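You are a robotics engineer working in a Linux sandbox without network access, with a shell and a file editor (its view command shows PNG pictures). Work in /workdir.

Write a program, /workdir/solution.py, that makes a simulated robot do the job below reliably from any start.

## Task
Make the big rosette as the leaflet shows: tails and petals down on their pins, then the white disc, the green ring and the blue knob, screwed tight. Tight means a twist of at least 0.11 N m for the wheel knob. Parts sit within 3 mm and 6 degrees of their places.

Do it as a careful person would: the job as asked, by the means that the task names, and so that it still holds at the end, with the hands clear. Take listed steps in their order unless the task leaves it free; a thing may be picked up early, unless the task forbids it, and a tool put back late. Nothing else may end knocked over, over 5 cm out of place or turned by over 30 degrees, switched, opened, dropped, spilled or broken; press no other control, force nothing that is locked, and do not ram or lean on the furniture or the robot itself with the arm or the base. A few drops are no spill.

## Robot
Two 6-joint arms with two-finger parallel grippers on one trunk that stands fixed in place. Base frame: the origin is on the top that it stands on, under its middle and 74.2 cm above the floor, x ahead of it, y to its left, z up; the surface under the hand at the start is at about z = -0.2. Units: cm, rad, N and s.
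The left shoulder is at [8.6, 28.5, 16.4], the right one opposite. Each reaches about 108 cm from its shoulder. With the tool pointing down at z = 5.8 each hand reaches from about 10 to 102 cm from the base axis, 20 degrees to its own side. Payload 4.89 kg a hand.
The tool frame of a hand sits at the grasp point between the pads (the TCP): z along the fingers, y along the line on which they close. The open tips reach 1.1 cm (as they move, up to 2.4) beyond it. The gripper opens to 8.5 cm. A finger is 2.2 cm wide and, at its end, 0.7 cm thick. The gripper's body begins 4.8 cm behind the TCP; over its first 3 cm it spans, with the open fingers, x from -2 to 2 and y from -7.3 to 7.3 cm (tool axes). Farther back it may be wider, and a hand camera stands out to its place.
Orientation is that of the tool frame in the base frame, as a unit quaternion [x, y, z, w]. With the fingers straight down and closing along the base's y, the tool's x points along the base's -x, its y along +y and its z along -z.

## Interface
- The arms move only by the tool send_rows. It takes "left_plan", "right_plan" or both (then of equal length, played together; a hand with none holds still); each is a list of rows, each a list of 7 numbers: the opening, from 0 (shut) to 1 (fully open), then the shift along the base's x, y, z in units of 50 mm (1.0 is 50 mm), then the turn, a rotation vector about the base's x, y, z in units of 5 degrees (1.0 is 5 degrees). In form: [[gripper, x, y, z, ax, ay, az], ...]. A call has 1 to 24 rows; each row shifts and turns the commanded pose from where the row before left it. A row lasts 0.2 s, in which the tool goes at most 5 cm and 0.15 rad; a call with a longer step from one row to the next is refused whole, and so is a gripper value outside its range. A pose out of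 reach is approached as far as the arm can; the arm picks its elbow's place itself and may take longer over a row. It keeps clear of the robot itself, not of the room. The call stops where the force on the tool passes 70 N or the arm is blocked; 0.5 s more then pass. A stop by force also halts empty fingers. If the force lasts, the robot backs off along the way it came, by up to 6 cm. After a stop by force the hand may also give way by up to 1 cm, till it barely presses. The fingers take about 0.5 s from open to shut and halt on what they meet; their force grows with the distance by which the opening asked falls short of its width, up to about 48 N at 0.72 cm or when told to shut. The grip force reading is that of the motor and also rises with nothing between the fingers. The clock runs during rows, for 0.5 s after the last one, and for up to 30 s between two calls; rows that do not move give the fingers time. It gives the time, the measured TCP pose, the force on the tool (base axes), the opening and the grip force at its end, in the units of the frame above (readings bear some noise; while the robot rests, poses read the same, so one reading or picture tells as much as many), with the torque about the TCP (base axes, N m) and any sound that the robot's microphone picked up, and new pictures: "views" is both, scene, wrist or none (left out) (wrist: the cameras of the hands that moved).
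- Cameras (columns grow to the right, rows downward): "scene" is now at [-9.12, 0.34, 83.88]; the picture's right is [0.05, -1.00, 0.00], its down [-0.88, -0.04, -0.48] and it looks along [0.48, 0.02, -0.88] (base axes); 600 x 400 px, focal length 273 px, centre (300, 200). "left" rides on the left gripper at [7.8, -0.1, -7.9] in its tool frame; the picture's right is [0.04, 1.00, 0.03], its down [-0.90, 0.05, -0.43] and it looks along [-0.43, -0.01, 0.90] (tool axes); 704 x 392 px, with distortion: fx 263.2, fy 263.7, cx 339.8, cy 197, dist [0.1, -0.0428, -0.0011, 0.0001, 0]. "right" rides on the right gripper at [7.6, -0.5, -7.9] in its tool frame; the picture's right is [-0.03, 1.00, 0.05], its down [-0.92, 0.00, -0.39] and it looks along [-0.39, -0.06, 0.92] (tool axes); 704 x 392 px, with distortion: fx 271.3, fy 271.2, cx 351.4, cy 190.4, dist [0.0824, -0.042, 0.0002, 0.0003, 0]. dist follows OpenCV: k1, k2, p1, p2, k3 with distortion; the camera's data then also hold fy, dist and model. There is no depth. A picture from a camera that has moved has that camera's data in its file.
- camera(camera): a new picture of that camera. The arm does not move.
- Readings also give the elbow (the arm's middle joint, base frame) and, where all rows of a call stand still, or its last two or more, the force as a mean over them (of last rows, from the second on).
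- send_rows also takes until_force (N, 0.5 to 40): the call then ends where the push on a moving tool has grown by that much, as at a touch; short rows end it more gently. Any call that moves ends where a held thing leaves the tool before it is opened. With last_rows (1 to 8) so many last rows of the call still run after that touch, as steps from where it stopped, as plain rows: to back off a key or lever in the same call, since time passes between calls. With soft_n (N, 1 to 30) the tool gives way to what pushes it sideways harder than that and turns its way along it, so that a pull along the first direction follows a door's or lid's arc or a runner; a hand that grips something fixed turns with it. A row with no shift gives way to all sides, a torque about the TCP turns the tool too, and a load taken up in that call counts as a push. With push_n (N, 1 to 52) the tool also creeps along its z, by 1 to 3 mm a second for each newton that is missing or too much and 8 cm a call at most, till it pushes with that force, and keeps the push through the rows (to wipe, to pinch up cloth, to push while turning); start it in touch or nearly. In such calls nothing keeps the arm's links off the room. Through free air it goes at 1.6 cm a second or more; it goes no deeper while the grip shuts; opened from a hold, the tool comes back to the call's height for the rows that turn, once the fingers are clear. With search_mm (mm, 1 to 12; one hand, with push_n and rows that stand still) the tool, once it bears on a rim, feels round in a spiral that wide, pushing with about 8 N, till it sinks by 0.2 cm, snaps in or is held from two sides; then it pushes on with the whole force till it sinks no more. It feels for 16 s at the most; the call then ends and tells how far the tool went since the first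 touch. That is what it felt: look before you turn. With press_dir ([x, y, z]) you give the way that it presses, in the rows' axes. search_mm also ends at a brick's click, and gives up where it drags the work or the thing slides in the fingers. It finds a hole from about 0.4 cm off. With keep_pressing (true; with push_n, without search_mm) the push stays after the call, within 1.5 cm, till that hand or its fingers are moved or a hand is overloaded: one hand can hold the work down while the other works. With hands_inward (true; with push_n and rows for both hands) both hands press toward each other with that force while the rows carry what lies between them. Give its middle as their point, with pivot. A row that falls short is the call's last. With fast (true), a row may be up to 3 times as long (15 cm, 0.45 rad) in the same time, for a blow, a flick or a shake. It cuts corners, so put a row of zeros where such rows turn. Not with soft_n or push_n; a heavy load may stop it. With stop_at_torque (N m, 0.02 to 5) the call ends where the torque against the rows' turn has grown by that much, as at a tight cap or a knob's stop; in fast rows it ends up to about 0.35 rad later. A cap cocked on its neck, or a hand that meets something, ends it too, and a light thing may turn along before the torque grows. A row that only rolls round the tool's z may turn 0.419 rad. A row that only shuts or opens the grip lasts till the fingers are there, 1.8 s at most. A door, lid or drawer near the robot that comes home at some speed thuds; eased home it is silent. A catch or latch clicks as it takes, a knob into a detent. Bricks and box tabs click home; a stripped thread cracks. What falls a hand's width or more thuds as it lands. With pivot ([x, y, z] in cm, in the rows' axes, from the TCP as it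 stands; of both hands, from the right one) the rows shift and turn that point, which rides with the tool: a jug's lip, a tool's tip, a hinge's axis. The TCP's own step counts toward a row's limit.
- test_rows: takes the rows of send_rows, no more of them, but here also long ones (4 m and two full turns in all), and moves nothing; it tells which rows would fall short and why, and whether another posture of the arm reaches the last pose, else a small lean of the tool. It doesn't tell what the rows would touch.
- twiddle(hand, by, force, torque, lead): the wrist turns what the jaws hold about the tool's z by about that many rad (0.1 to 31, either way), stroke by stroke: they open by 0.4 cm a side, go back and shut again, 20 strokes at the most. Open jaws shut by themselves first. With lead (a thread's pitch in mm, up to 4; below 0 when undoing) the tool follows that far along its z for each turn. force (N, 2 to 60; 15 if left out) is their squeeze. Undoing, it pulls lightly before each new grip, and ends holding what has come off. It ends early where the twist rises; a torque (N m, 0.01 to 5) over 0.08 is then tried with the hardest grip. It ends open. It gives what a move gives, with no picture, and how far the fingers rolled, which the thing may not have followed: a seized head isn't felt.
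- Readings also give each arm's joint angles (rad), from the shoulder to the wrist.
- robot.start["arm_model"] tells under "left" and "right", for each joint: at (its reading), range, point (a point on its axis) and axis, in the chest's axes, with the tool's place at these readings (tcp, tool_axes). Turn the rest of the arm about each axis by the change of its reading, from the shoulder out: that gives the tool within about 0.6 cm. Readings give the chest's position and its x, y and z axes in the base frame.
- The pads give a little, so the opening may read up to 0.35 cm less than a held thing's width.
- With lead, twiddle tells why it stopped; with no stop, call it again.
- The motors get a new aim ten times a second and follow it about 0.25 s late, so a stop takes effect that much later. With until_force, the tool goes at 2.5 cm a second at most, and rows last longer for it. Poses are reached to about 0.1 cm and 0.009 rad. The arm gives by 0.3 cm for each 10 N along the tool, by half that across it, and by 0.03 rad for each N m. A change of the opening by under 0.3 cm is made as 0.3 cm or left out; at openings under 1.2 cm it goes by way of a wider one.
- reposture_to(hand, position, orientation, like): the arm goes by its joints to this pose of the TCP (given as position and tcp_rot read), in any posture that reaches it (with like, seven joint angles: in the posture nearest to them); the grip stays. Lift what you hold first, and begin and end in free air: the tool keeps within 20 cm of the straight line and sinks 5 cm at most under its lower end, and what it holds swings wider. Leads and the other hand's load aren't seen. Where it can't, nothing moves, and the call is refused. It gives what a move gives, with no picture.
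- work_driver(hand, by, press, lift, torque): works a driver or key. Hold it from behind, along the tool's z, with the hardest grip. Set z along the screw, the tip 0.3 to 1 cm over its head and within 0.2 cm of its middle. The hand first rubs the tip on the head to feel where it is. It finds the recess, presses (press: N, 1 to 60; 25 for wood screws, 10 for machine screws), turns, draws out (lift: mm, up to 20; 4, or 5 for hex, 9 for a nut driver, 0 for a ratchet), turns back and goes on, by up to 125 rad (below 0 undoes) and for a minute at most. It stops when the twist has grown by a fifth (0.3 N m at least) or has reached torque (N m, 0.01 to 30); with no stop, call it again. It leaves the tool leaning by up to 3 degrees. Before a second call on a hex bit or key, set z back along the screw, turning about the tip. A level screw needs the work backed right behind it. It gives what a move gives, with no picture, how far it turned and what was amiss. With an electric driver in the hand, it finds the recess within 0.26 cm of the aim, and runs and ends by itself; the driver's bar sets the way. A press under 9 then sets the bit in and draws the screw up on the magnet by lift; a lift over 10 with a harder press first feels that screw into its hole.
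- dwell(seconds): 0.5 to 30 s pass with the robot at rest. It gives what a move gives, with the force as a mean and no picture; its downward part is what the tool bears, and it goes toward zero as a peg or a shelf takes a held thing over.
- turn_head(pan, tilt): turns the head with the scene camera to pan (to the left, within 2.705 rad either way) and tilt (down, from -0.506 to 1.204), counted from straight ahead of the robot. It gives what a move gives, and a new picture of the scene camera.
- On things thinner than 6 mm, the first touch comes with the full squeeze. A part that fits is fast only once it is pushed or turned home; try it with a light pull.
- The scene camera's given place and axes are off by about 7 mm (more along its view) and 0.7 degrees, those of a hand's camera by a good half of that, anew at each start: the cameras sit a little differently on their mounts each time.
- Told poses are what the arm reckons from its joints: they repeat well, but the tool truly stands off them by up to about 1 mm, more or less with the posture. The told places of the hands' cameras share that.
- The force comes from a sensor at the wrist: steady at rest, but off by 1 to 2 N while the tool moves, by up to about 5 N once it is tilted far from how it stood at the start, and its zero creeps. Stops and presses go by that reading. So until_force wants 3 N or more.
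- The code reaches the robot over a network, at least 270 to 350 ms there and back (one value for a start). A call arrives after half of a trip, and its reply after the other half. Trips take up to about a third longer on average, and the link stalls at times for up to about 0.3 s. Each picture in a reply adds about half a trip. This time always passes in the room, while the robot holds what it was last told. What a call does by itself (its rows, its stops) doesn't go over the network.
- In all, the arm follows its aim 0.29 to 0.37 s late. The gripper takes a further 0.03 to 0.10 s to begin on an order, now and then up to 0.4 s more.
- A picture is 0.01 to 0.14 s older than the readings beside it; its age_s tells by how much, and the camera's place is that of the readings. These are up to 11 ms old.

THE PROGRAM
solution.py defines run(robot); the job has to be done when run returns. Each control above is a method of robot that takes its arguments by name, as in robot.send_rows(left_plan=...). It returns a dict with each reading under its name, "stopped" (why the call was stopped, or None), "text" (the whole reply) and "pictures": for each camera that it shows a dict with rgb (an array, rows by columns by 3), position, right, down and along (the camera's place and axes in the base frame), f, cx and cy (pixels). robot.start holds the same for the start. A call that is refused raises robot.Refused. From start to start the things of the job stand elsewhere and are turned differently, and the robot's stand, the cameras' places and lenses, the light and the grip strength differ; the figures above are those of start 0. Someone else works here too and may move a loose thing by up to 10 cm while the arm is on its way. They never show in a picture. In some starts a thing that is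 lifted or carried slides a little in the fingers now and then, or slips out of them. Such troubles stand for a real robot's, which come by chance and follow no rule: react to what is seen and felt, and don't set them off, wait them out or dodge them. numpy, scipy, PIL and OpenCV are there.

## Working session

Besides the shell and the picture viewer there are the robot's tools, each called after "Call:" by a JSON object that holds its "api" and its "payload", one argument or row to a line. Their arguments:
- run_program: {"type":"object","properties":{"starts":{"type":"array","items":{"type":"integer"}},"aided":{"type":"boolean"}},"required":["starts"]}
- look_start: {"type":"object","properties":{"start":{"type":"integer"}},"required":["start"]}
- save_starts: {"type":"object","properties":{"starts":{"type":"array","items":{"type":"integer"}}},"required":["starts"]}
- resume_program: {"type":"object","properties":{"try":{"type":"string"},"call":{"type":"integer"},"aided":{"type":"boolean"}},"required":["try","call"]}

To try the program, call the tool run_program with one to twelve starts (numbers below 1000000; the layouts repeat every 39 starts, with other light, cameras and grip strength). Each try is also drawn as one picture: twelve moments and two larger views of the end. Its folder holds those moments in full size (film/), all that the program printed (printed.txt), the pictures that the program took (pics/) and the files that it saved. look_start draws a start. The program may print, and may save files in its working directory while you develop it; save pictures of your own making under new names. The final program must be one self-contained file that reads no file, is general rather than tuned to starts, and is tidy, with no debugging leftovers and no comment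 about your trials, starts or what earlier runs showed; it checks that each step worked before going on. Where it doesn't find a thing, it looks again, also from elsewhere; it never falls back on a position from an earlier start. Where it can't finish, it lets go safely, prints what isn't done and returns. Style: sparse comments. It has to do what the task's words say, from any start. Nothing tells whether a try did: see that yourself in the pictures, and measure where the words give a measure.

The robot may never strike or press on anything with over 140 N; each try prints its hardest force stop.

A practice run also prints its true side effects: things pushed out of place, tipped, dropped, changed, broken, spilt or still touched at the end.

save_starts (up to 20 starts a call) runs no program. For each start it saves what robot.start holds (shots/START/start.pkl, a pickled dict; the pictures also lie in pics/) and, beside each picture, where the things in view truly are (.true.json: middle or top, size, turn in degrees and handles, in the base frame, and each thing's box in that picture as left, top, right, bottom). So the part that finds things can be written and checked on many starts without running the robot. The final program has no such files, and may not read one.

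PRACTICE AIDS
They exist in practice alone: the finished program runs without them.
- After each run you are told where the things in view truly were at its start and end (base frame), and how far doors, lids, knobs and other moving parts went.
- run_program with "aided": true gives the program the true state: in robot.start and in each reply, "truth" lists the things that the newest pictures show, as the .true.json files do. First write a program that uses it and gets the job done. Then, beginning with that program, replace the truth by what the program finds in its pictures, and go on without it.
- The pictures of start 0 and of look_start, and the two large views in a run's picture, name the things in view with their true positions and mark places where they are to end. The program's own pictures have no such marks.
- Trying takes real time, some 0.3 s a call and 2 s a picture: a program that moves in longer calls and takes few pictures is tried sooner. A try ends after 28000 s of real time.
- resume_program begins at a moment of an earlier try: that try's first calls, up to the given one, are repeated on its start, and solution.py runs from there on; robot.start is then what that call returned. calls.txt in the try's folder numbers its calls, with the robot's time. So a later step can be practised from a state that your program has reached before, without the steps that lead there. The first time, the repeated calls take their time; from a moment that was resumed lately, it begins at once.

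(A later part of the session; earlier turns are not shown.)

```bash
cd /workdir && cat dev/p3_job.py
```

```text
Step = namedtuple("Step", "colour kind seat")

# width: between the jaws; grips: where along the part the finger tips may go, and how far over its underside;
# travel: from the top of the pins down to the seat; lean: how far the hand may lean there, in degrees.
Handling = namedtuple("Handling", "width grips travel lean")
HANDLING = {"tail": Handling(2.38, [(1.2, 0.15), (0.5, 0.15), (2.2, 0.15), (3.0, 0.15)], 0.75, 24),
            "petal": Handling(4.68, [(0.7, 0.15)], 0.75, 24),
            "disc": Handling(2.98, [(0, 0.8)], 2.6, 24),
            "ring": Handling(5.79, [(0, 0.25)], 1.0, 18),
            "knob": Handling(3.79, [(0, 0.4)], 1.0, 0)}
FINGER_GAP = 0.45
CARRY_HEIGHT = 6.3


def overhead(x, y, z, pitch=0):
    return shift(x, y, z) @ turn(y=pitch * DEG) @ DOWN


def finger_prints(width):
    """Points under the two finger tips, in the tool frame."""
    return np.array([(x, side * (width / 2 + y), tip_reach(width))
                     for x in (-1.1, -0.4, 0.4, 1.1) for y in (0.4, 0.8) for side in (-1, 1)])


class Job:
    def __init__(self, robot):
        self.robot = robot
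        self.left, self.right = self.arms = Arm(robot, "left"), Arm(robot, "right")
        self.arm = self.left
        self.size = 0.96
        self.backing = shift(z=-0.5)
        self.leaflet = None
        self.survey = None
        self.steps, self.done = [], []
        self.held, self.grip = None, None
        self.astray = False
        self.failed_picks = []

    # What is known of the work

    @property
    def table(self):
        return self.backing[2, 3]

    def shape(self, kind):
        return moved(SHAPES[kind], np.eye(4), self.size)

    def seat(self, step):
        seat = SEATS[step.kind][step.seat]
        return pose_of(self.size * seat[:3, 3], seat[:3, :3])

    def assembly(self):
        """The backing and what is on it. Seated parts have some play, so their edges count less."""
        parts = [moved(SHAPES[step.kind], self.seat(step), self.size, 0.25) for step in self.done]
        return sum(parts, self.shape("backing"))

    def load(self):
        return None if self.held is None else solid(self.shape(self.held)[0], self.grip)

    def is_seated(self, step, pose):
        offset = inv(self.backing @ self.seat(step)) @ pose
        return (norm(offset[:2, 3]) < 0.3 and abs(offset[2, 3]) < 0.35 and tilt(offset) < 4 * DEG
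                and (step.kind in ROUND or abs(heading(offset)) < 5 * DEG))

    def before_leaflet(self, points, margin):
        x, y, z = carry(inv(self.leaflet), points).T
        return np.all((z > margin) | (abs(x) > 21 + margin) | (y > 30.5 + margin))

    def allows(self, tool):
        return self.arm.reaches(tool) and self.before_leaflet(carry(tool, HAND), 0.5)

    def colour_match(self, view, step, pose):
        body = self.shape(step.kind)[0]
        return likeness(paint([view], carry(pose, lifted(body.points - 0.2 * body.normals, body.high))), step.colour)

    # Looking

    def use(self, arm):
        """Makes this the working arm and swings the other one out of its way."""
        other = self.right if arm is self.left else self.left
        parking = overhead(44, 54 * other.outer, 19)
        if apart(other.pose, parking) > 2:
            other.go(other.raised(10), overhead(38, 35 * other.outer, 21), parking)
        self.arm = arm

    def lookouts(self, first, middle_first):
        for arm in sorted(self.arms, key=lambda arm: arm is not first):
            self.use(arm)
            places = [(33, 30, 32, 5), (33, 0, 32, 5)][::-1 if middle_first else 1]
            for x, y, z, pitch in places + [(33, 18, 26, 28), (35, 22, 30, -12), (33, 42, 26, 20)]:
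                self.survey = arm.look(arm.raised(10), overhead(x, 6 + arm.outer * y, z, pitch))
                yield self.survey

    def look_over(self, pose, height):
        """A view with the camera nearly straight above the pose."""
        outward = pose[:2, 3] + (5, 0) - self.arm.base[:2]
        x, y = self.arm.base[:2] + outward * max(1, 27 / norm(outward))
        tool = overhead(x, y, height, np.clip(2 * (27 - norm(outward)), 0, 25))
        while not self.before_leaflet(carry(tool, HAND), 2):
            tool = shift(-1) @ tool
        return self.arm.look(self.arm.raised(10), tool)

    def read_leaflet(self, attempt):
        self.use(self.left)
        view = self.arm.look(overhead(36 - attempt, (10, 20, 0)[attempt % 3], 30, -25))
        face, share = find_leaflet(view, self.table)
        colours = [paint([view], carry(face, points)) for points in DRAWN_TAILS]
        match_of = {order: [likeness(colour, name) for colour, name in zip(colours, order)]
                    for order in itertools.permutations(("orange", "white", "green"))}
        order = max(match_of, key=lambda order: sum(match_of[order]))
        if share < 0.6 or min(match_of[order]) < -0.15:
            raise Setback("the leaflet cannot be read")
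        self.leaflet = face
        self.steps = [*(Step(order[seat], "tail", seat) for seat in (1, 0, 2)),
                      *(Step("orange", "petal", seat) for seat in range(6)),
                      Step("white", "disc", 0), Step("green", "ring", 0), Step("blue", "knob", 0)]

    def spot_backing(self, view):
        shape, y = self.assembly(), view.tool[1, 3]
        screens = [] if self.held is None else [carry(view.tool, self.load())]
        guesses = scan(view, shape, self.table, ((12, y - 30), (58, y + 30)), False, 4, 0.3, screens)
        found = best_of(fit([view], shape, guess, LYING, held=self.load()) for guess in guesses
                        if self.before_leaflet(guess[:3, 3], 0))
        return level(found.pose) if found.share > 0.55 else None

    def find_backing(self):
        for view in self.lookouts(self.arm, True):
            pose = self.spot_backing(view)
            if pose is not None:
                return pose
        raise Setback("the backing is not in sight")

    def track_backing(self, view):
        """Updates the backing's pose from a close view. If it has been moved, finds it anew and returns False."""
        found = fit_or_search([view], self.assembly(), self.backing, (0.3, 0.3, 0.03, 0, 0, 0.03),
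                              (0.4, 0.4, 0.03, 0, 0, 0.05), self.load())
        if found.share > 0.5:
            stayed = apart(found.pose, self.backing) < 0.5
            self.backing = found.pose
            return stayed
        pose = self.spot_backing(self.look_over(self.backing, 21))
        if pose is None and self.held:
            raise Setback("the backing has been moved")
        pose = self.find_backing() if pose is None else pose
        pose[2, 3] = self.table
        self.backing = fit([self.look_over(pose, 15)], self.assembly(), pose, ON_TABLE, held=self.load()).pose
        return False

    def calibrate(self, arm, attempt):
        """Measures the kit and this hand's camera mount by looking at the backing from all round."""
        self.use(arm)
        pose = self.find_backing()
        self.use(arm)
        centre = shift(*pose[:2, 3], self.table)
        roll = arm.posture(centre @ overhead(0, 0, 9))[1]
        tools = [centre @ turn(z=angle * DEG - roll) @ overhead(x, y, z + attempt // 2, pitch)
                 for angle, x, y, z, pitch in ((-110, 4, 0, 9, 0), (0, 2, -4, 9, 0), (0, 0, 0, 9, -20), (0, 5, 0, 9, 25),
                                               (0, 2, 4, 9, 0), (110, 4, 0, 9, 0), (110, 4, 0, 17, 0))]
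        views = [arm.look(tool) for tool in tools if self.allows(tool) and arm.can_go(tool)]
        if len(views) < 4:
            raise Setback("there is no room to look at the backing")
        arm.mount_error[:] = 0
        found, size = calibrate(views, self.shape("backing"), pose, 0.03)
        if found.share < 0.6:
            arm.mount_error[:] = 0
            raise Setback("the views of the backing do not agree")
        self.backing, self.size = found.pose, self.size * size

    def sightings(self, view, step):
        """Where the view may show such a loose part, the likeliest first."""
        shape, y = self.shape(step.kind), view.tool[1, 3]
        taken = [self.backing @ self.seat(other) for other in self.done if other.kind == step.kind]
        scored = []
        for guess in scan(view, shape, self.table + 0.9, ((5, y - 32), (66, y + 32)), step.kind in ROUND, 40):
            if self.before_leaflet(guess[:3, 3], 0) and all(apart(guess, seat) > 1.5 for seat in taken):
                pose, share = fit([view], shape, guess, LYING, (3, 2, 2))
                colour = self.colour_match(view, step, pose)
                if share > 0.45 and colour > -0.12:
                    stray = self.astray and apart(pose, self.backing) < 16
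                    scored.append((share + min(colour, 0.2) + 0.25 * stray, pose))
        return [pose for _, pose in sorted(scored, key=lambda entry: -entry[0])]

    def find(self, step):
        for survey in self.lookouts(self.right if step.kind == "petal" else self.left, self.astray):
            for guess in self.sightings(survey, step)[:3]:
                if self.arm.outer * guess[1, 3] > -22:
                    view = self.look_over(guess, 14)
                    pose, share = fit_or_search([view], self.shape(step.kind), guess, LYING, TILTED)
                    if share > 0.72 and self.colour_match(view, step, pose) > 0:
                        return pose, view
        raise Setback(f"the {step.colour} {step.kind} is not in sight")

    # Handling

    def way_to_room(self, view):
        """How the backing has to be shifted for the finished rosette to clear the things around it."""
        clutter = Clutter(view, self.backing[:2, 3], 27, self.table + 1.2,
                          [solid(prism, self.backing) for prism in self.shape("backing")[:3]], 0.024, 4)
        parts = [moved(SHAPES[step.kind], self.backing @ self.seat(step), self.size)[0] for step in self.steps]
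        edge = np.vstack([np.r_[part.points, part.corners] for part in parts])
        needed = np.where(norm(edge - self.backing[:2, 3], axis=1) > 10, 0.9, 0.3)
        ways = np.mgrid[-8:8.1:0.5, -8:8.1:0.5].reshape(2, -1).T
        spare = (clutter.clearance(edge + ways[:, None], 10) - needed).min(1)
        if spare[len(ways) // 2] >= 0 or spare.max() < 0:
            return np.zeros(2)
        return ways[np.argmax(np.minimum(spare, 0.7) - 0.15 * norm(ways, axis=1) - 2 * (spare < 0))]

    def make_room(self, attempt):
        """Slides the backing by its stud where that is needed."""
        arm = self.arm
        for _ in range(4):
            arm.opening = 1.0
            x, y, _ = carry(self.backing, (4, 0, 0))
            view = arm.look(arm.raised(10), overhead(np.clip(x, 26, 38), y, 30, 5))
            if not self.track_backing(view):
                continue
            way = self.way_to_room(view)
            if not way.any():
                return
            arm.opening = 2.5 / FULL_OPENING
            if self.track_backing(arm.look(overhead(*self.backing[:2, 3], self.table + 9.5))):
                arm.go(overhead(*self.backing[:2, 3], self.table + 7.8))
                if arm.feel((0, 0, -2.3), 5, 0.2):
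                    raise Setback("the stud cannot be taken")
                arm.grip(0)
                start = arm.pose
                arm.feel((*way, 0.1), 12, 0.25)
                self.backing = shift(*(arm.pose - start)[:2, 3]) @ self.backing
                self.track_backing(self.let_go())

    def grasps(self, kind):
        """Cost, lean and tool pose in the part's frame. The best are upright, with the camera over the holes."""
        handling = HANDLING[kind]
        turns = [(0, angle) for angle in range(0, 360, 10)] if kind in ROUND else [(0, 0), (3, 180)]
        upright = overhead(0, 0, tip_reach(handling.width * self.size))
        for (rank, (x, z)), (cost, angle), lean in itertools.product(enumerate(handling.grips), turns, range(-48, 49, 6)):
            if lean >= -30:
                tips = shift(x * self.size, 0, z + 1.1 * abs(np.sin(lean * DEG)))
                yield (cost + 0.5 * rank + (lean / 12) ** 2, abs(lean),
                       tips @ turn(z=angle * DEG) @ turn(y=lean * DEG) @ upright)

    def seating_pose(self, step, grip):
        """The tool's pose with the part on its seat. For round parts, the camera is on the arm's own side."""
        seat = self.backing @ self.seat(step)
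        if step.kind in ROUND:
            seat = seat @ turn(z=self.arm.outer * np.pi / 2 - heading(seat @ inv(grip)))
        return seat @ inv(grip)

    def choose_grasp(self, step, pose, view):
        """The tool's pose in the part's frame, and whether the part can be seated from that grasp."""
        handling = HANDLING[step.kind]
        clutter = Clutter(view, pose[:2, 3], 9, pose[2, 3] + 0.7,
                          [solid(prism, pose) for prism in self.shape(step.kind) if prism.corners is not None])
        prints = finger_prints(handling.width * self.size + 2 * FINGER_GAP)
        choices = []
        for cost, lean, tool in self.grasps(step.kind):
            pick = pose @ tool
            if self.allows(pick):
                direct = lean <= handling.lean and self.allows(self.seating_pose(step, inv(tool)))
                tips = carry(pick, prints)
                cost += 0.1 * abs(self.arm.posture(pick)[1])
                cost += 20 * np.exp(-clutter.clearance(tips, 10) / 0.4).mean()
                cost += sum(4 for failed in self.failed_picks if norm(tips[:, None] - failed, axis=2).min(1).max() < 0.7)
                choices += [(cost + 8, False, tool)] + [(cost, True, tool)] * bool(direct)
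        out_of_reach = []
        for _, direct, tool in sorted(choices, key=lambda choice: choice[0])[:150]:
            pick, seated = pose @ tool, self.seating_pose(step, inv(tool))
            if any(abs(tool - other).max() < 0.05 for other in out_of_reach):
                continue
            if not self.arm.can_go(pick @ shift(z=-8), pick):
                out_of_reach.append(tool)
            elif not direct or self.arm.can_go(shift(z=5) @ seated, seated):
                return tool, direct
        raise Setback(f"the {step.kind} is out of reach")

    def check_grip(self, view):
        """Measures how the part sits in the fingers."""
        if self.arm.width < 0.5:
            raise Setback(f"the {self.held} has slipped out")
        found = fit_or_search([view], self.shape(self.held), view.tool @ self.grip, (0.3, 0.1, 0.05, 0.006, 0.012, 0.05),
                              (0.5, 0.1, 0.3, 0.04, 0.15, 0.08))
        if found.share < 0.45:
            raise Setback(f"the {self.held} sits badly in the fingers")
        self.grip = inv(view.tool) @ found.pose

    def pick(self, step, pose, view, tool):
        arm, width = self.arm, HANDLING[step.kind].width * self.size
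        arm.opening = (width + 2 * FINGER_GAP) / FULL_OPENING
        close = arm.look(pose @ tool @ shift(z=-8), pose @ tool @ shift(z=-3.5))
        seen, share = fit_or_search([view, close], self.shape(step.kind), pose, LYING, TILTED)
        if share < 0.55:
            raise Setback(f"the {step.kind} has been moved")
        if step.kind in ROUND:
            seen = seen @ turn(z=heading(pose) - heading(seen))
        goal = seen @ tool
        self.failed_picks.append(carry(goal, finger_prints(width + 2 * FINGER_GAP)))
        arm.go(goal @ shift(z=-1.8))
        arm.settle(goal @ shift(z=-1.8), [(0, 0, 2)])
        arm.feel(goal[:3, 3] - arm.pose[:3, 3], 4, 0.2)
        if arm.pose[2, 3] > goal[2, 3] + 0.3:
            raise Setback(f"something is in the way beside the {step.kind}")
        arm.grip(0)
        if abs(arm.width - width) > 0.4:
            raise Setback(f"the fingers have missed the {step.kind}")
        self.failed_picks.pop()
        self.held, self.grip, self.astray = step.kind, inv(arm.pose) @ seen, True
        self.check_grip(arm.look(shift(z=max(self.table + CARRY_HEIGHT - seen[2, 3], 1)) @ arm.pose, pace=1.5))

    def let_go(self):
        self.arm.grip(max(self.arm.width + 0.7, 2))
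        self.held = None
        return self.arm.look(shift(z=4) @ self.arm.pose, pace=1.5)

    def set_down(self):
        """Lays the held part on a free spot from which it can be taken with an upright hand."""
        arm, body = self.arm, self.shape(self.held)[0]
        clutter = Clutter(self.survey, self.survey.tool[:2, 3], 30, self.table + 0.7)
        spots = lifted(np.mgrid[18:52:1.5, -36:56:1.5].reshape(2, -1).T, self.table + 2.2)
        spots = spots[abs(norm(spots[:, :2] - arm.base[:2], axis=1) - 39) < 11]
        needs = np.r_[lifted(np.r_[body.points, body.points / 2], 0), carry(inv(self.grip), finger_prints(arm.width + 1))]
        choices = []
        for angle in range(0, 360, 30):
            room = clutter.clearance(spots[:, None] + carry(turn(z=angle * DEG), needs), 0).min(1)
            for spot, free in zip(spots[room > 0.2], room[room > 0.2]):
                tool = shift(*spot) @ turn(z=angle * DEG) @ inv(self.grip)
                if self.allows(shift(z=-2.2) @ tool):
                    twist = abs(arm.posture(tool)[1] - arm.posture(arm.pose)[1])
                    choices.append((apart(tool, arm.pose) + apart(tool, self.backing) + twist - 15 * min(free, 2), tool))
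        for _, tool in sorted(choices, key=lambda choice: choice[0])[:200:10]:
            if arm.can_go(shift(z=CARRY_HEIGHT - 2.2) @ tool, shift(z=-2.2) @ tool):
                arm.go(shift(z=CARRY_HEIGHT - 2.2) @ tool, tool, pace=2.5)
                break
        arm.feel((0, 0, self.table - 0.4 - (arm.pose @ self.grip)[2, 3]), 4, 0.15)
        self.let_go()

    def line_up(self, step):
        """Brings the part over its seat, looking at both, and returns the tool's pose for seating it."""
        arm, height = self.arm, HANDLING[step.kind].travel * self.size
        for _ in range(4):
            goal = self.seating_pose(step, self.grip)
            rise = self.table + CARRY_HEIGHT - (goal @ self.grip)[2, 3]
            aside = -6.5 * arm.outer * (step.kind in ROUND)
            view = arm.look(arm.raised(goal[2, 3] + rise), shift(0, aside, rise) @ goal, pace=2.5)
            self.check_grip(view)
            if not self.track_backing(view):
                continue
            if step.kind not in ROUND:
                view = arm.look(shift(z=height + 0.5) @ self.seating_pose(step, self.grip), pace=1.5)
                self.check_grip(view)
                if not self.track_backing(view):
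                    continue
            goal = self.seating_pose(step, self.grip)
            if step.kind == "ring":
                disc = self.backing @ self.seat(self.done[-1])
                seen = fit([view], self.shape("disc"), disc, (0.3, 0.3, 0.03, 0, 0, 0), held=self.load()).pose
                goal = shift(*(seen - disc)[:2, 3]) @ goal
            return goal
        raise Setback("the backing does not stay put")

    def lower_onto_seat(self, step):
        arm, holes = self.arm, self.size * lifted(HOLES[step.kind], 0)
        for x, y in (0, 0), (0, 0), (0.1, 0), (-0.1, 0), (0, 0.1), (0, -0.1):
            goal = self.line_up(step) @ shift(x, y)
            above = shift(z=HANDLING[step.kind].travel * self.size + 0.4) @ goal
            arm.go(shift(z=arm.pose[2, 3] - above[2, 3]) @ above, above, pace=1.5)
            arm.settle(above, carry(self.grip, holes))
            arm.feel((0, 0, goal[2, 3] - 0.4 - arm.pose[2, 3]), 7, 0.1)
            self.check_grip(arm.look())
            gap = carry(inv(self.backing @ self.seat(step)) @ arm.pose @ self.grip, holes)[:, 2].max()
            _log("GAP", step, round(gap, 2))
            if gap < 0.35 or step.kind == "knob":
                return
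            arm.go(above, pace=0.3)
        raise Setback(f"the {step.kind} does not go down")

    def screw_tight(self):
        raise SystemError("knob")

    def add(self, step, attempt):
        pose, view = self.find(step)
        if not (self.astray and self.is_seated(step, pose)):
            tool, direct = self.choose_grasp(step, pose, view)
            self.pick(step, pose, view, tool)
            if not direct:
                self.astray = False
                raise Setback(f"the {step.kind} needs another grip")
            self.lower_onto_seat(step)
            if step.kind == "knob":
                self.screw_tight()
            seat = self.backing @ self.seat(step)
            pose, share = fit_or_search([self.let_go()], self.shape(step.kind), seat, LYING, TILTED)
            if share < 0.55 or not self.is_seated(step, pose):
                raise Setback(f"the {step.kind} is not on its seat")
        self.done.append(step)
        self.astray = False

    # The course of the job

    def free_hand(self):
        """Leaves the working hand empty and above the work."""
        arm = self.arm
        if self.held and arm.width > 0.5:
            arm.go(arm.raised(self.table + CARRY_HEIGHT + 2.5), pace=1)
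            self.set_down()
        elif arm.opening == 0:
            self.let_go()
        arm.go(arm.raised(9), pace=1.5)

    def persist(self, action, *arguments, tries=8):
        for attempt in range(tries):
            try:
                if attempt:
                    self.free_hand()
                return action(*arguments, attempt)
            except (Setback, self.robot.Refused):
                if attempt == tries - 1:
                    raise

    def run(self):
        for arm in self.arms:
            arm.go(shift(min(0, 36 - arm.pose[0, 3]), 0, 1) @ arm.pose)
        self.persist(self.read_leaflet)
        self.persist(self.calibrate, self.right)
        self.persist(self.calibrate, self.left)
        self.persist(self.make_room)
        for step in self.steps:
            self.persist(self.add, step)


def run(robot):
    try:
        Job(robot).run()
    except Setback as setback:
        print(setback)
```

```bash
cd /workdir && cat dev/p1_vision.py; cat dev/p9_trace.py
```

```text
"""Makes the big rosette. Parts are found, gripped and seated by fitting their outlines to hand camera pictures."""
import copy
import itertools
from collections import namedtuple

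import cv2
import numpy as np
from numpy.linalg import inv, norm
from scipy.ndimage import gaussian_filter1d
from scipy.spatial.transform import Rotation

DEG = np.pi / 180


# Poses are 4x4 matrices, lengths are in cm.

def pose_of(position, axes):
    pose = np.eye(4)
    pose[:3, :3], pose[:3, 3] = axes, position
    return pose


def shift(x=0.0, y=0.0, z=0.0):
    return pose_of([x, y, z], np.eye(3))


def turn(x=0.0, y=0.0, z=0.0):
    return pose_of(0, Rotation.from_rotvec([x, y, z]).as_matrix())


def nudge(step):
    return pose_of(step[:3], Rotation.from_rotvec(step[3:6]).as_matrix())


def step_between(a, b):
    """Shift and rotation vector, in the outer axes, that lead from pose a to pose b."""
    return np.r_[b[:3, 3] - a[:3, 3], Rotation.from_matrix(b[:3, :3] @ a[:3, :3].T).as_rotvec()]


def stepped(pose, step):
    return pose_of(pose[:3, 3] + step[:3], nudge(step)[:3, :3] @ pose[:3, :3])


def carry(pose, points):
    return np.asarray(points) @ pose[:3, :3].T + pose[:3, 3]


def heading(pose):
    return np.arctan2(pose[1, 0], pose[0, 0])


def tilt(pose):
    return np.arccos(np.clip(abs(pose[2, 2]), 0, 1))


def level(pose):
    return shift(*pose[:3, 3]) @ turn(z=heading(pose))


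def apart(a, b):
    return norm(a[:2, 3] - b[:2, 3])


def lifted(points, z):
    return np.c_[points, np.broadcast_to(z, len(points))]


# A shape is a list of upright prisms, each with samples of its outline. Those with corners are solid.

Prism = namedtuple("Prism", "points normals low high weight corners")
BEVEL = 0.06


def disk(radius, low, high, count, at=(0, 0), weight=1.0):
    angles = (np.arange(count) + 0.5) * 2 * np.pi / count
    normals = np.c_[np.cos(angles), np.sin(angles)]
    points = radius * normals + at
    return Prism(points, normals, low, high, weight, points if high > low else None)


def slab(corners, counts, low, high):
    corners = np.array(corners, float)
    points, normals = [], []
    for a, b, count in zip(corners, np.roll(corners, -1, 0), counts):
        points += [a + (b - a) * (i + 1) / (count + 1) for i in range(count)]
        normals += [(b - a)[::-1] * [1, -1] / norm(b - a)] * count
    return Prism(np.array(points), np.array(normals), low, high, 1.0, corners)


def brass_tips(points, height):
    return Prism(np.array(points), np.zeros((len(points), 2)), height, height, 1.3, None)


def moved(shape, pose, scale=1.0, weight=1.0):
    axes, at, z = pose[:2, :2].T, pose[:2, 3], pose[2, 3]
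    return [Prism(scale * p.points @ axes + at, p.normals @ axes, scale * p.low + z, scale * p.high + z,
                  p.weight * weight, None if p.corners is None else scale * p.corners @ axes + at) for p in shape]


# The kit's proportions; its size is measured at each start. Tails and petals point along their x, holes behind.
HOLES = {"tail": [(-4.5, 0), (-1.5, 0)], "petal": [(-2.4, 0), (-0.8, 0)],
         "disc": [(0, 0)], "ring": [(0, 0)], "knob": [(0, 0)]}
SEATS = {"tail": [shift(7.7 - 0.4 * abs(k), 2.9 * k, 0.8) @ turn(z=14 * DEG * k) @ shift(4.5) for k in (-1, 0, 1)],
         "petal": [turn(z=60 * DEG * k) @ shift(5.3, 0, 1.6) for k in range(6)],
         "disc": [shift(z=2.4)], "ring": [shift(z=3.0)], "knob": [shift(z=4.0)]}
PINS = {kind: np.vstack([carry(seat, lifted(HOLES[kind], 0))[:, :2] for seat in SEATS[kind]])
        for kind in ("tail", "petal")}
PETAL_SIDE = [(-3.5, 0.59), (-1.3, 1.89), (0.3, 2.34), (1.5, 2.24), (2.5, 1.68), (3.2, 0.9)]
SHAPES = {
    "backing": [disk(6.2, 0, 1.6, 90),
                slab([(5.5, -3.82), (12.6, -4.86), (13.5, -4), (13.5, 4), (12.6, 4.86), (5.5, 3.82)],
                     [14, 0, 16, 0, 14, 0], 0, 0.8),
                disk(0.355, 1.6, 4.93, 16), brass_tips(PINS["petal"], 2.36)]
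               + [disk(0.235, 0.8, 1.45, 8, pin) for pin in PINS["tail"]],
    "tail": [slab([(-5.5, -1.19), (5.5, -1.19), (4.1, 0), (5.5, 1.19), (-5.5, 1.19)], [16, 4, 4, 16, 6], 0, 0.8)]
            + [disk(0.272, 0.8, 0.8, 10, hole) for hole in HOLES["tail"]],
    "petal": [slab([(x, -y) for x, y in PETAL_SIDE] + [(3.53, 0)] + PETAL_SIDE[::-1],
                   [6, 4, 3, 3, 2, 2, 2, 2, 3, 3, 4, 6, 3], 0, 0.8)]
             + [disk(0.272, 0.8, 0.8, 10, hole) for hole in HOLES["petal"]],
    "disc": [disk(4.99, 0, 0.6, 64), disk(1.49, 0.6, 1.6, 24), disk(0.42, 1.6, 1.6, 14)],
    "ring": [disk(2.895, 0, 0.95, 48), disk(1.548, 0.95, 0.95, 30)],
    "knob": [disk(1.895, 0, 1.4, 36), disk(1.515, 1.4, 1.4, 30)],
}
ROUND = ("disc", "ring", "knob")

# The leaflet's border and printed grid, and where its view from above shows the three tails.
LEAFLET = [slab([(left, low), (right, low), (right, high), (left, high)], counts, 0, 0)
           for left, right, low, high, counts in ((-21, 21, 0.45, 30.45, (14, 10, 10, 10)),
                                                  (-20.05, 20.05, 1.25, 14.35, (10, 5, 14, 5)),
                                                  (-10.05, 10.05, 1.25, 27.45, (0, 12, 6, 10)),
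                                                  (0, 20.05, 1.25, 27.45, (0, 0, 0, 12)))]
DRAWN_TAILS = [np.linspace((15.08 + 1.5 * k, 4.0, 0), (15.08 + 1.85 * k, 2.6, 0), 6) for k in (-1, 0, 1)]


def tip_reach(width):
    """How far the finger tips stand beyond the TCP at this opening."""
    return np.sqrt(5.715 ** 2 - (width / 2 - 0.53) ** 2) - 3.29


def finger_solids(tool, width):
    tip, half = tip_reach(width), width / 2
    blocks = [[(1.1, half, half + 0.8, tip), (1.1, half, half + 1.6, tip - 3.8)],
              [(1.4, half, half + 2.2, tip - 3.6), (2.0, min(half, 1.0), half + 3.6, -4.8)]]
    return [carry(tool, [(sx * x, side * y, z) for x, y0, y1, z in block for sx in (-1, 1) for y in (y0, y1)])
            for block in blocks for side in (-1, 1)]


def solid(prism, pose):
    return carry(pose, np.r_[lifted(prism.corners, prism.low), lifted(prism.corners, prism.high)])


def contrast(slope, colour, brightness):
    """Edge strength that counts a change of hue in full and a mere shadow little."""
    hue = (np.cross(slope, colour) ** 2).sum(-1) / brightness ** 2
    return np.sqrt(hue + 0.04 * (slope ** 2).sum(-1)) / brightness


def told_pose(picture):
    axes = np.c_[picture["right"], picture["down"], picture["along"]]
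    return pose_of(picture["position"], Rotation.from_matrix(axes).as_matrix())


class View:
    """A hand camera's picture. The mount's error is an array shared by all views of that camera."""

    def __init__(self, picture, mount, mount_error, width):
        self.rgb = np.asarray(picture["rgb"], np.float32)
        self.focal = np.array([picture["f"], picture.get("fy", picture["f"])])
        self.centre = np.array([picture["cx"], picture["cy"]]) - 0.5
        self.dist = picture.get("dist", np.zeros(5))
        self.told, self.mount_error = told_pose(picture), mount_error
        self.tool = self.told @ inv(mount)
        self.screens = finger_solids(self.tool, width)
        rows, columns = self.rgb.shape[:2]
        spots = np.mgrid[60:columns - 60:30, 20:rows * 2 // 3:20].reshape(2, -1).T
        self.grain = np.median(self.profiles(spots, np.tile([0.6, 0.8], (len(spots), 1)), 4)[1])

    @property
    def pose(self):
        return self.told @ nudge(self.mount_error)

    def seen_from(self, frame):
        view = copy.copy(self)
        view.told, view.screens = inv(frame) @ self.told, [carry(inv(frame), body) for body in self.screens]
        return view

    def project(self, points, camera=None):
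        local = carry(inv(self.pose if camera is None else camera), points)
        depth = np.maximum(local[..., 2], 0.5)
        x, y = local[..., 0] / depth, local[..., 1] / depth
        r2 = np.minimum(x * x + y * y, 2.5)
        k1, k2, p1, p2, k3 = self.dist
        gain = 1 + r2 * (k1 + r2 * (k2 + r2 * k3))
        bent = [x * gain + 2 * p1 * x * y + p2 * (r2 + 2 * x * x), y * gain + p1 * (r2 + 2 * y * y) + 2 * p2 * x * y]
        return np.stack(bent, -1) * self.focal + self.centre

    def colours(self, pixels, image=None):
        pixels = pixels.astype(np.float32)
        return cv2.remap(self.rgb if image is None else image, pixels[..., 0], pixels[..., 1], cv2.INTER_CUBIC,
                         borderMode=cv2.BORDER_REPLICATE)

    def covers(self, body, pixels, margin):
        hull = cv2.convexHull(self.project(body).astype(np.float32))[:, 0]
        outward = (np.roll(hull, -1, 0) - hull)[:, ::-1] * [1, -1]
        outward /= norm(outward, axis=1, keepdims=True) + 1e-9
        return (pixels @ outward.T - (hull * outward).sum(1)).max(-1) < margin

    def shows(self, pixels, screens=()):
        seen = ((pixels > 4) & (pixels < np.array(self.rgb.shape[1::-1]) - 5)).all(-1)
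        seen &= norm((pixels - self.centre) / self.focal, axis=-1) < 1.4
        for body in [*self.screens, *screens]:
            seen &= ~self.covers(body, pixels, 4)
        return seen

    def profiles(self, pixels, normals, reach):
        offsets = np.arange(-reach - 2, reach + 2.1, 0.5)
        line = pixels[:, None] + offsets[:, None] * normals[:, None]
        along = (normals[:, ::-1] * [1, -1])[:, None]
        raw = sum(self.colours(line + k * along) for k in (-1, 0, 1)) / 3
        colour = gaussian_filter1d(raw, 1.6, axis=1, mode="nearest")
        slope = 2 * gaussian_filter1d(raw, 1.6, axis=1, order=1, mode="nearest")
        return offsets, contrast(slope, colour, norm(colour, axis=2).mean(1, keepdims=True) + 30)

    def edges(self, pixels, normals, reach):
        """How far along each normal the likeliest edge lies; nan where there is none."""
        offsets, strength = self.profiles(pixels, normals, reach + 1)
        before, here, after = strength[:, 3:-5], strength[:, 4:-4], strength[:, 5:-3]
        peaks = np.where((here > before) & (here >= after) & (here > max(2.6 * self.grain, 0.004)), here, 0)
        best = np.arange(len(pixels)), (peaks * np.exp(-0.5 * (offsets[4:-4] / reach) ** 2)).argmax(1)
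        fine = 0.25 * (before - after)[best] / np.minimum((before - 2 * here + after)[best], -1e-9)
        return np.where(peaks[best] > 0, offsets[4:-4][best[1]] + fine, np.nan)

    def brass(self, pixels, reach):
        """Offsets to the spots that are yellower than the orange around them; nan where there is none."""
        grid = np.mgrid[-10:10.1:0.5, -10:10.1:0.5].T
        radius = norm(grid, axis=-1)
        offsets = np.full(pixels.shape, np.nan)
        for i, pixel in enumerate(pixels):
            patch = self.colours(pixel + grid)
            red, green, _ = np.median(patch[radius > 8], 0) + 1
            yellow = cv2.GaussianBlur(patch[..., 1] - patch[..., 0] * green / red, (0, 0), 1.5)
            noise = np.median(abs(yellow[radius > 8]))
            yellow *= radius < reach + 4
            if yellow.max() > max(5, 6 * noise) and red > 1.25 * green:
                mass = np.clip(yellow / yellow.max(), 0.35, 0.75) - 0.35
                offsets[i] = np.tensordot(mass, grid, 2) / mass.sum()
        return offsets

    def from_above(self, corner, cells, cell, z, screens=()):
        """The picture redrawn on a grid (x by y) at height z, and which cells are in sight."""
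        grid = np.indices(cells).transpose(1, 2, 0) * cell + corner
        pixels = self.project(np.dstack([grid, np.full(cells, z)]))
        blur = max(0.5, 0.4 * cell * self.focal[0] / (self.pose[2, 3] - z))
        return self.colours(pixels, cv2.GaussianBlur(self.rgb, (0, 0), blur)), self.shows(pixels, screens)

    def edge_map(self, corner, cells, cell, z, screens=()):
        """Strength and direction of the edges on such a grid."""
        colour, seen = self.from_above(corner, cells, cell, z, screens)
        dx, dy = cv2.Sobel(colour, -1, 0, 1) / 8, cv2.Sobel(colour, -1, 1, 0) / 8
        brightness = cv2.blur(norm(colour, axis=2), (5, 5)) + 30
        xx, yy, rising, falling = (contrast(d, colour, brightness) ** 2 for d in (dx, dy, dx + dy, dx - dy))
        return np.sqrt(xx + yy), np.arctan2((rising - falling) / 2, xx - yy) / 2, seen


def outline(view, shape, pose, screens=()):
    """Points, normals and weights of the outline that the view should show, in the shape's own frame."""
    eye = carry(inv(pose), view.pose[:3, 3])
    owner = np.concatenate([[i] * len(p.points) for i, p in enumerate(shape)])
    flat, normals = np.vstack([p.points for p in shape]), np.vstack([p.normals for p in shape])
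    low, high, weights = np.array([(p.low, p.high, p.weight) for p in shape])[owner].T
    facing = ((eye[:2] - flat) * normals).sum(1)
    z = np.where(facing > 0, low, high)
    slant = np.arctan2(facing, eye[2] - z)
    bevel = np.c_[normals * (np.cos(slant) - 1)[:, None], np.sign(slant) - np.sin(slant)]
    points = lifted(flat, z) + BEVEL * (high > low)[:, None] * bevel
    # A wall's foot is easily confused with its upper edge.
    weights = weights * np.where((high - low) * slant > 0.05, 0.4, 1)
    pixels = view.project(carry(pose, points))
    seen = view.shows(pixels, screens) & (weights > 0)
    for i, prism in enumerate(shape):
        if prism.corners is not None:
            seen &= ~(view.covers(solid(prism, pose), pixels, 3) & (z < prism.high - 0.01) & (owner != i))
    return points[seen], normals[seen], weights[seen]


Matches = namedtuple("Matches", "points normals targets weights share")


def match(view, shape, pose, reach, screens=()):
    """Pairs the outline with the picture's edges; share tells how much of it lies right on one."""
    points, normals, weights = outline(view, shape, pose, screens)
    if len(points) < 12:
        return Matches(np.zeros((0, 3)), np.zeros((0, 2)), np.zeros(0), np.zeros(0), 0.0)
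    pixels = view.project(carry(pose, points))
    along = view.project(carry(pose, points + 0.01 * lifted(normals[:, ::-1] * [-1, 1], 0))) - pixels
    across = along[:, ::-1] * [-1, 1] / (norm(along, axis=1, keepdims=True) + 1e-12)
    offsets = view.edges(pixels, across, reach)
    lines, tips = np.flatnonzero(normals.any(1)), np.flatnonzero(~normals.any(1))
    order = np.r_[lines, np.repeat(tips, 2)]
    offsets = np.r_[offsets[lines], view.brass(pixels[tips], min(reach, 4)).ravel()]
    across = np.r_[across[lines], np.tile(np.eye(2), (len(tips), 1))]
    found = np.isfinite(offsets)
    share = np.average(abs(offsets) < 1.2, weights=weights[order])
    targets = (pixels[order] * across).sum(1) + offsets
    return Matches(points[order][found], across[found], targets[found], weights[order][found], share)


def misfit(view, matches, pose, camera=None, scale=1.0):
    return (view.project(carry(pose, scale * matches.points), camera) * matches.normals).sum(1) - matches.targets


def refine(errors, weights, values, spread, tolerance):
    """Robust least squares; spread is how far each value is expected to be from zero."""
    spread = np.maximum(spread, 1e-6)
    start = errors(values)
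    slopes = np.stack([errors(values + 1e-5 * unit) - start for unit in np.eye(len(values))], 1) / 1e-5
    change = np.zeros(len(values))
    for k in (3, 2, 1.5, 1, 1, 1):
        trust = weights ** 2 / (1 + ((start + slopes @ change) / (k * tolerance)) ** 2) ** 2
        change = np.linalg.solve(slopes.T * trust @ slopes + np.diag(spread ** -2.0),
                                 -slopes.T * trust @ start - values / spread ** 2)
    return values + change


Fit = namedtuple("Fit", "pose share")
LYING = (2, 2, 0.5, 0.003, 0.003, 0.3)
TILTED = (0.4, 0.4, 1.0, 0.15, 0.15, 0.1)
ON_TABLE = (2, 2, 0.01, 0, 0, 0.3)


def fit(views, shape, guess, spread, reaches=(7, 4, 2, 2), held=None):
    """Draws the guessed pose onto the edges of all views. held are a gripped part's corners in the tool frame."""
    def match_all(reach):
        return [match(v, shape, guess @ nudge(values), reach, [] if held is None else [carry(v.tool, held)])
                for v in views]

    values = np.zeros(6)
    for reach in reaches:
        found = match_all(reach)
        values = refine(lambda x: np.concatenate([misfit(v, m, guess @ nudge(x)) for v, m in zip(views, found)]),
                        np.concatenate([m.weights for m in found]), values, spread, reach / 2)
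    return Fit(guess @ nudge(values), min(m.share for m in match_all(2)))


def best_of(fits):
    return max(fits, key=lambda found: found.share, default=Fit(np.eye(4), 0.0))


def fit_or_search(views, shape, guess, spread, wider, held=None):
    """The plain fit, unless one from a scattered guess with the wider spread meets clearly more edges."""
    plain = fit(views, shape, guess, spread, held=held)
    if plain.share > 0.85:
        return plain
    scatter = np.random.default_rng(0).normal(size=(12, 6)) * np.linspace(0, 1.5, 12)[:, None] * wider
    other = best_of(fit(views, shape, guess @ nudge(step), wider, (14, 8, 4, 2, 2), held) for step in scatter)
    return other if other.share > plain.share + 0.1 else plain


def calibrate(views, shape, guess, size_spread):
    """Finds the error of the camera's mount from views all round a known shape, and that shape's pose and size."""
    count = len(views)
    spread = np.r_[2, 2, 1, 0, 0, 0.3, size_spread, [0.4] * 3, [0.005] * 3, [0.012] * 3 * count]
    values = np.zeros(len(spread))
    values[7:13] = views[0].mount_error

    def poses(x):
        return [shift(*slack) @ guess @ nudge(x) for slack in x[13:].reshape(count, 3)]

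    def errors(x):
        return np.concatenate([misfit(v, m, pose, v.told @ nudge(x[7:13]), (1 + x[6]) / size)
                               for v, m, pose in zip(views, found, poses(x))])

    for reach in (16, 12, 8, 4, 2, 2, 2):
        size = 1 + values[6]
        sized = moved(shape[:2] if reach > 4 else shape, np.eye(4), size)
        found = [match(v, sized, pose, reach) for v, pose in zip(views, poses(values))]
        values = refine(errors, np.concatenate([m.weights for m in found]), values, spread, reach / 2)
        views[0].mount_error[:] = values[7:13]
    return Fit(guess @ nudge(values), min(m.share for m in found)), 1 + values[6]


def scan(view, shape, z, area, is_round, count, cell=0.15, screens=()):
    """The poses at height z in the area (two corners) where the shape's outline meets most edges."""
    bins = 12
    samples = []
    for prism in shape:
        if prism.normals.any() and np.ptp(prism.points) and np.ptp(prism.points, axis=0).max() > 2:
            above = [p.corners.astype(np.float32) for p in shape if p.corners is not None and p.high > prism.high]
            samples += [(*point, np.arctan2(normal[1], normal[0]), round(prism.high, 1))
                        for point, normal in zip(prism.points, prism.normals)
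                        if all(cv2.pointPolygonTest(c, tuple(point), False) < 0 for c in above)]
    samples = np.array(samples[::1 + len(samples) // 120])
    extent = norm(samples[:, :2], axis=1).max()
    pad = int(extent / cell) + 2
    corner = np.array(area[0], float)
    nx, ny = ((area[1] - corner) / cell).astype(int) + 1
    responses = {}
    for height in set(samples[:, 3]):
        strength, direction, seen = view.edge_map(corner - pad * cell, (nx + 2 * pad, ny + 2 * pad), cell,
                                                  z + height, screens)
        sure = strength ** 2 / (strength ** 2 + 0.015 ** 2)
        maps = [np.where(seen, sure * np.cos(direction - k * np.pi / bins) ** 8, 0.2) for k in range(bins)]
        responses[height] = [cv2.blur(cv2.dilate(m.astype(np.float32), np.ones((3, 3))), (2, 2)) for m in maps]
    best, best_angle = np.zeros((nx, ny), np.float32), np.zeros((nx, ny))
    for angle in np.linspace(0, 2 * np.pi, 1 if is_round else int(2.4 * extent / cell), endpoint=False):
        cells = np.rint(samples[:, :2] @ turn(z=angle)[:2, :2].T / cell).astype(int) + pad
        kinds = np.rint((samples[:, 2] + angle) * bins / np.pi).astype(int) % bins
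        score = np.zeros((nx, ny), np.float32)
        for (i, j), k, height in zip(cells, kinds, samples[:, 3]):
            score += responses[height][k][i:i + nx, j:j + ny]
        best_angle[score > best] = angle
        best = np.maximum(best, score)
    window = np.ones((2 * int(1.2 / cell) + 1,) * 2)
    peaks = np.argwhere((best == cv2.dilate(best, window)) & (best > 0.3 * len(samples)))
    peaks = sorted(map(tuple, peaks), key=lambda peak: -best[peak])[:count]
    return [shift(*(corner + cell * np.array(peak)), z) @ turn(z=best_angle[peak]) for peak in peaks]


def find_leaflet(view, table):
    """The pose of the leaflet's face: x along its foot, y up the page, z toward the reader."""
    fits = []
    for x, angle in itertools.product(range(44, 65, 3), range(-105, -74, 6)):
        face = shift(x, 10, table) @ turn(z=angle * DEG) @ turn(x=60 * DEG)
        fits += [fit([view], LEAFLET, face @ guess, (3, 3, 3, 0.01, 0.1, 0.1), (12, 7, 4, 2))
                 for guess in scan(view.seen_from(face), LEAFLET, 0, ((-24, -2), (24, 2)), True, 1, 0.4)]
    return best_of(fits)


def paint(views, points):
    """The colour at these points; the paler samples are left out, as they may be glare."""
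    samples = np.vstack([view.colours(view.project(points)[None])[0][view.shows(view.project(points))]
                         for view in views])
    samples = np.log(np.maximum(samples, 0) + 8) if len(samples) else np.zeros((1, 3))
    return np.median(samples[np.argsort(np.ptp(samples, axis=1))[len(samples) // 3:]], 0)


def likeness(colour, name):
    """Positive where the colour is the named one."""
    red, green, blue = colour
    return {"blue": blue - max(red, green),
            "green": min(green - red - 0.25, green - blue),
            "orange": min(red - green - 0.2, red - blue - 0.55),
            "white": min(0.5 - abs(red - blue), 0.24 - abs(red - green))}[name]


class Clutter:
    """The strong edges that a view shows around a place, but for known solids and specks (area in cm2)."""

    def __init__(self, view, centre, extent, z, known=(), faint=0.018, speck=0.0):
        self.cell = 0.15 if view.pose[2, 3] - z < 30 else 0.2
        self.corner = centre - extent
        strength, _, self.seen = view.edge_map(self.corner, (int(2 * extent / self.cell),) * 2, self.cell, z, known)
        inner = cv2.erode(self.seen.astype(np.uint8), np.ones((3, 3))) > 0
        strength = cv2.blur(strength * inner, (3, 3))
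        busy = strength > max(faint, 2.2 * np.median(np.r_[0, strength[inner]]))
        labels = cv2.connectedComponents(busy.astype(np.uint8))[1]
        calm = ~busy | (np.bincount(labels.ravel())[labels] * self.cell ** 2 < speck)
        self.distance = np.minimum(cv2.distanceTransform(calm.astype(np.uint8), cv2.DIST_L2, 5) * self.cell, 10)

    def clearance(self, points, unseen):
        cells = np.rint((points[..., :2] - self.corner) / self.cell).astype(int).clip(0, len(self.seen) - 1)
        cells = cells[..., 0], cells[..., 1]
        return np.minimum(self.distance[cells], np.where(self.seen[cells], 10, unseen))


# ---- development tracer ----
import pickle as _pk, sys as _sys, traceback as _tb, time as _time
_T = dict(calls=[], fits=[], lines=[], n=0)
def _r(x, k=2): return np.round(np.asarray(x, float), k).tolist()
def _log(*a): _T['lines'].append(' '.join(str(x) for x in a))
def _who():
    f = _sys._getframe(2); out = []
    while f:
        n = f.f_code.co_name
        if n == 'run': break
        if n[0] not in '<_' and n not in ('send', 'wrapped', 'persist', 'add', 'go', 'best_of', 'fit_or_search'): out.append(n)
        f = f.f_back
    return '/'.join(out[::-1][-3:])
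class _Spy:
    def __init__(s, robot):
        s._r, s.start, s.Refused = robot, robot.start, robot.Refused
        s._keep('start', {}, robot.start)
    def _keep(s, name, kw, r):
        for c, p in (r.get('pictures') or {}).items(): p['id'] = (_T['n'], c)
        q = dict(r); q['pictures'] = {c: {k: v for k, v in p.items() if k != 'rgb'} for c, p in (r.get('pictures') or {}).items()}
        _T['calls'].append((name, kw, q))
    def __getattr__(s, name):
        def wrapped(**kw):
            _T['n'] += 1
            try: r = getattr(s._r, name)(**kw)
            except s.Refused as e:
                _log(_T['n'], name, 'REFUSED', e); _T['calls'].append((name, kw, None)); raise
            s._keep(name, kw, r)
            h = kw.get('hand') or ('left' if 'left_plan' in kw else 'right')
            o = {k: v for k, v in kw.items() if 'plan' not in k and k not in ('views', 'hand')}
            if h + '_position' in r:
                extra = {k: (v[:22] if k == 'stopped' and 'changed by as much' in v else v) for k, v in r.items() if not k.startswith(('left_', 'right_', 'left joints', 'right joints', 'stopped in', 'chest', 'head', 'text', 'pictures', 'truth', 'time')) and v}
                _log(_T['n'], f"t{r['time']:.0f}", _who(), h[0], o or '', 'p', r[h + '_position'], 'w', r[h + '_grip_width'], 'F', _r(r[h + '_wrist_force'], 1), 'M', r[h + '_moment'], extra or '')
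            elif name != 'camera': _log(_T['n'], _who(), r['text'][:200].replace('\n', ' | '))
            return r
        return wrapped
_vi = View.__init__
def _init(s, picture, mount, mount_error, width):
    _vi(s, picture, mount, mount_error, width); s.id = picture.get('id'); s.args = (mount, width)
View.__init__ = _init
_fit = fit
def fit(views, shape, guess, spread, *a, **kw):
    f = _fit(views, shape, guess, spread, *a, **kw); w = _who()
    _T['fits'].append(dict(who=w, views=[(v.id, v.args, v.mount_error.copy()) for v in views], shape=[tuple(p) for p in shape], guess=guess, spread=spread, a=a, kw=kw, pose=f.pose, share=f.share))
    if 'sightings' not in w and 'leaflet' not in w and 'spot_' not in w and not (a and len(a[0]) == 5):
        d = inv(guess) @ f.pose
        _log('   fit', len(_T['fits']) - 1, w, [v.id[0] for v in views], f'share {f.share:.2f} at', _r(f.pose[:3, 3]), f'yaw {heading(f.pose) / DEG:.1f} tilt {tilt(f.pose) / DEG:.1f} d', _r(d[:3, 3]), _r(step_between(np.eye(4), d)[3:] / DEG, 1))
    return f
_fos = fit_or_search
def fit_or_search(views, shape, guess, *a):
    n = len(_T['fits']); f = _fos(views, shape, guess, *a)
    k = [i for i in range(n, len(_T['fits'])) if _T['fits'][i]['pose'] is f.pose][0]; _T['fits'][k]['chosen'] = True
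    if k > n:
        d = inv(guess) @ f.pose; _log('   WIDE', k, f'share {f.share:.2f} at', _r(f.pose[:3, 3]), 'd', _r(d[:3, 3]), _r(step_between(np.eye(4), d)[3:] / DEG, 1))
    return f
_cal = calibrate
def calibrate(views, *a):
    f, s = _cal(views, *a)
    _log('   cal', [v.id[0] for v in views], f'share {f.share:.2f} size {s:.4f}', _r(f.pose[:3, 3]), f'{heading(f.pose) / DEG:.1f}', _r(views[0].mount_error, 3))
    return f, s
def _si(s, *a):
    Exception.__init__(s, *a); _log('!! SETBACK', *a); _print('@', _T['n'], *a)
Setback.__init__ = _si
_print = print
def print(*a): _log('>>', *a); _print(*a)
_run = run
def run(robot):
    t = _time.process_time()
    try: _run(_Spy(robot))
    except SystemError: pass
    except Exception: _print(_tb.format_exc()[-500:])
    finally:
        _print('calls', _T['n'], 'cpu', round(_time.process_time() - t))
        open('trace.txt', 'w').write('\n'.join(_T['lines']) + '\n'); _pk.dump(_T, open('trace.pkl', 'wb'))
```

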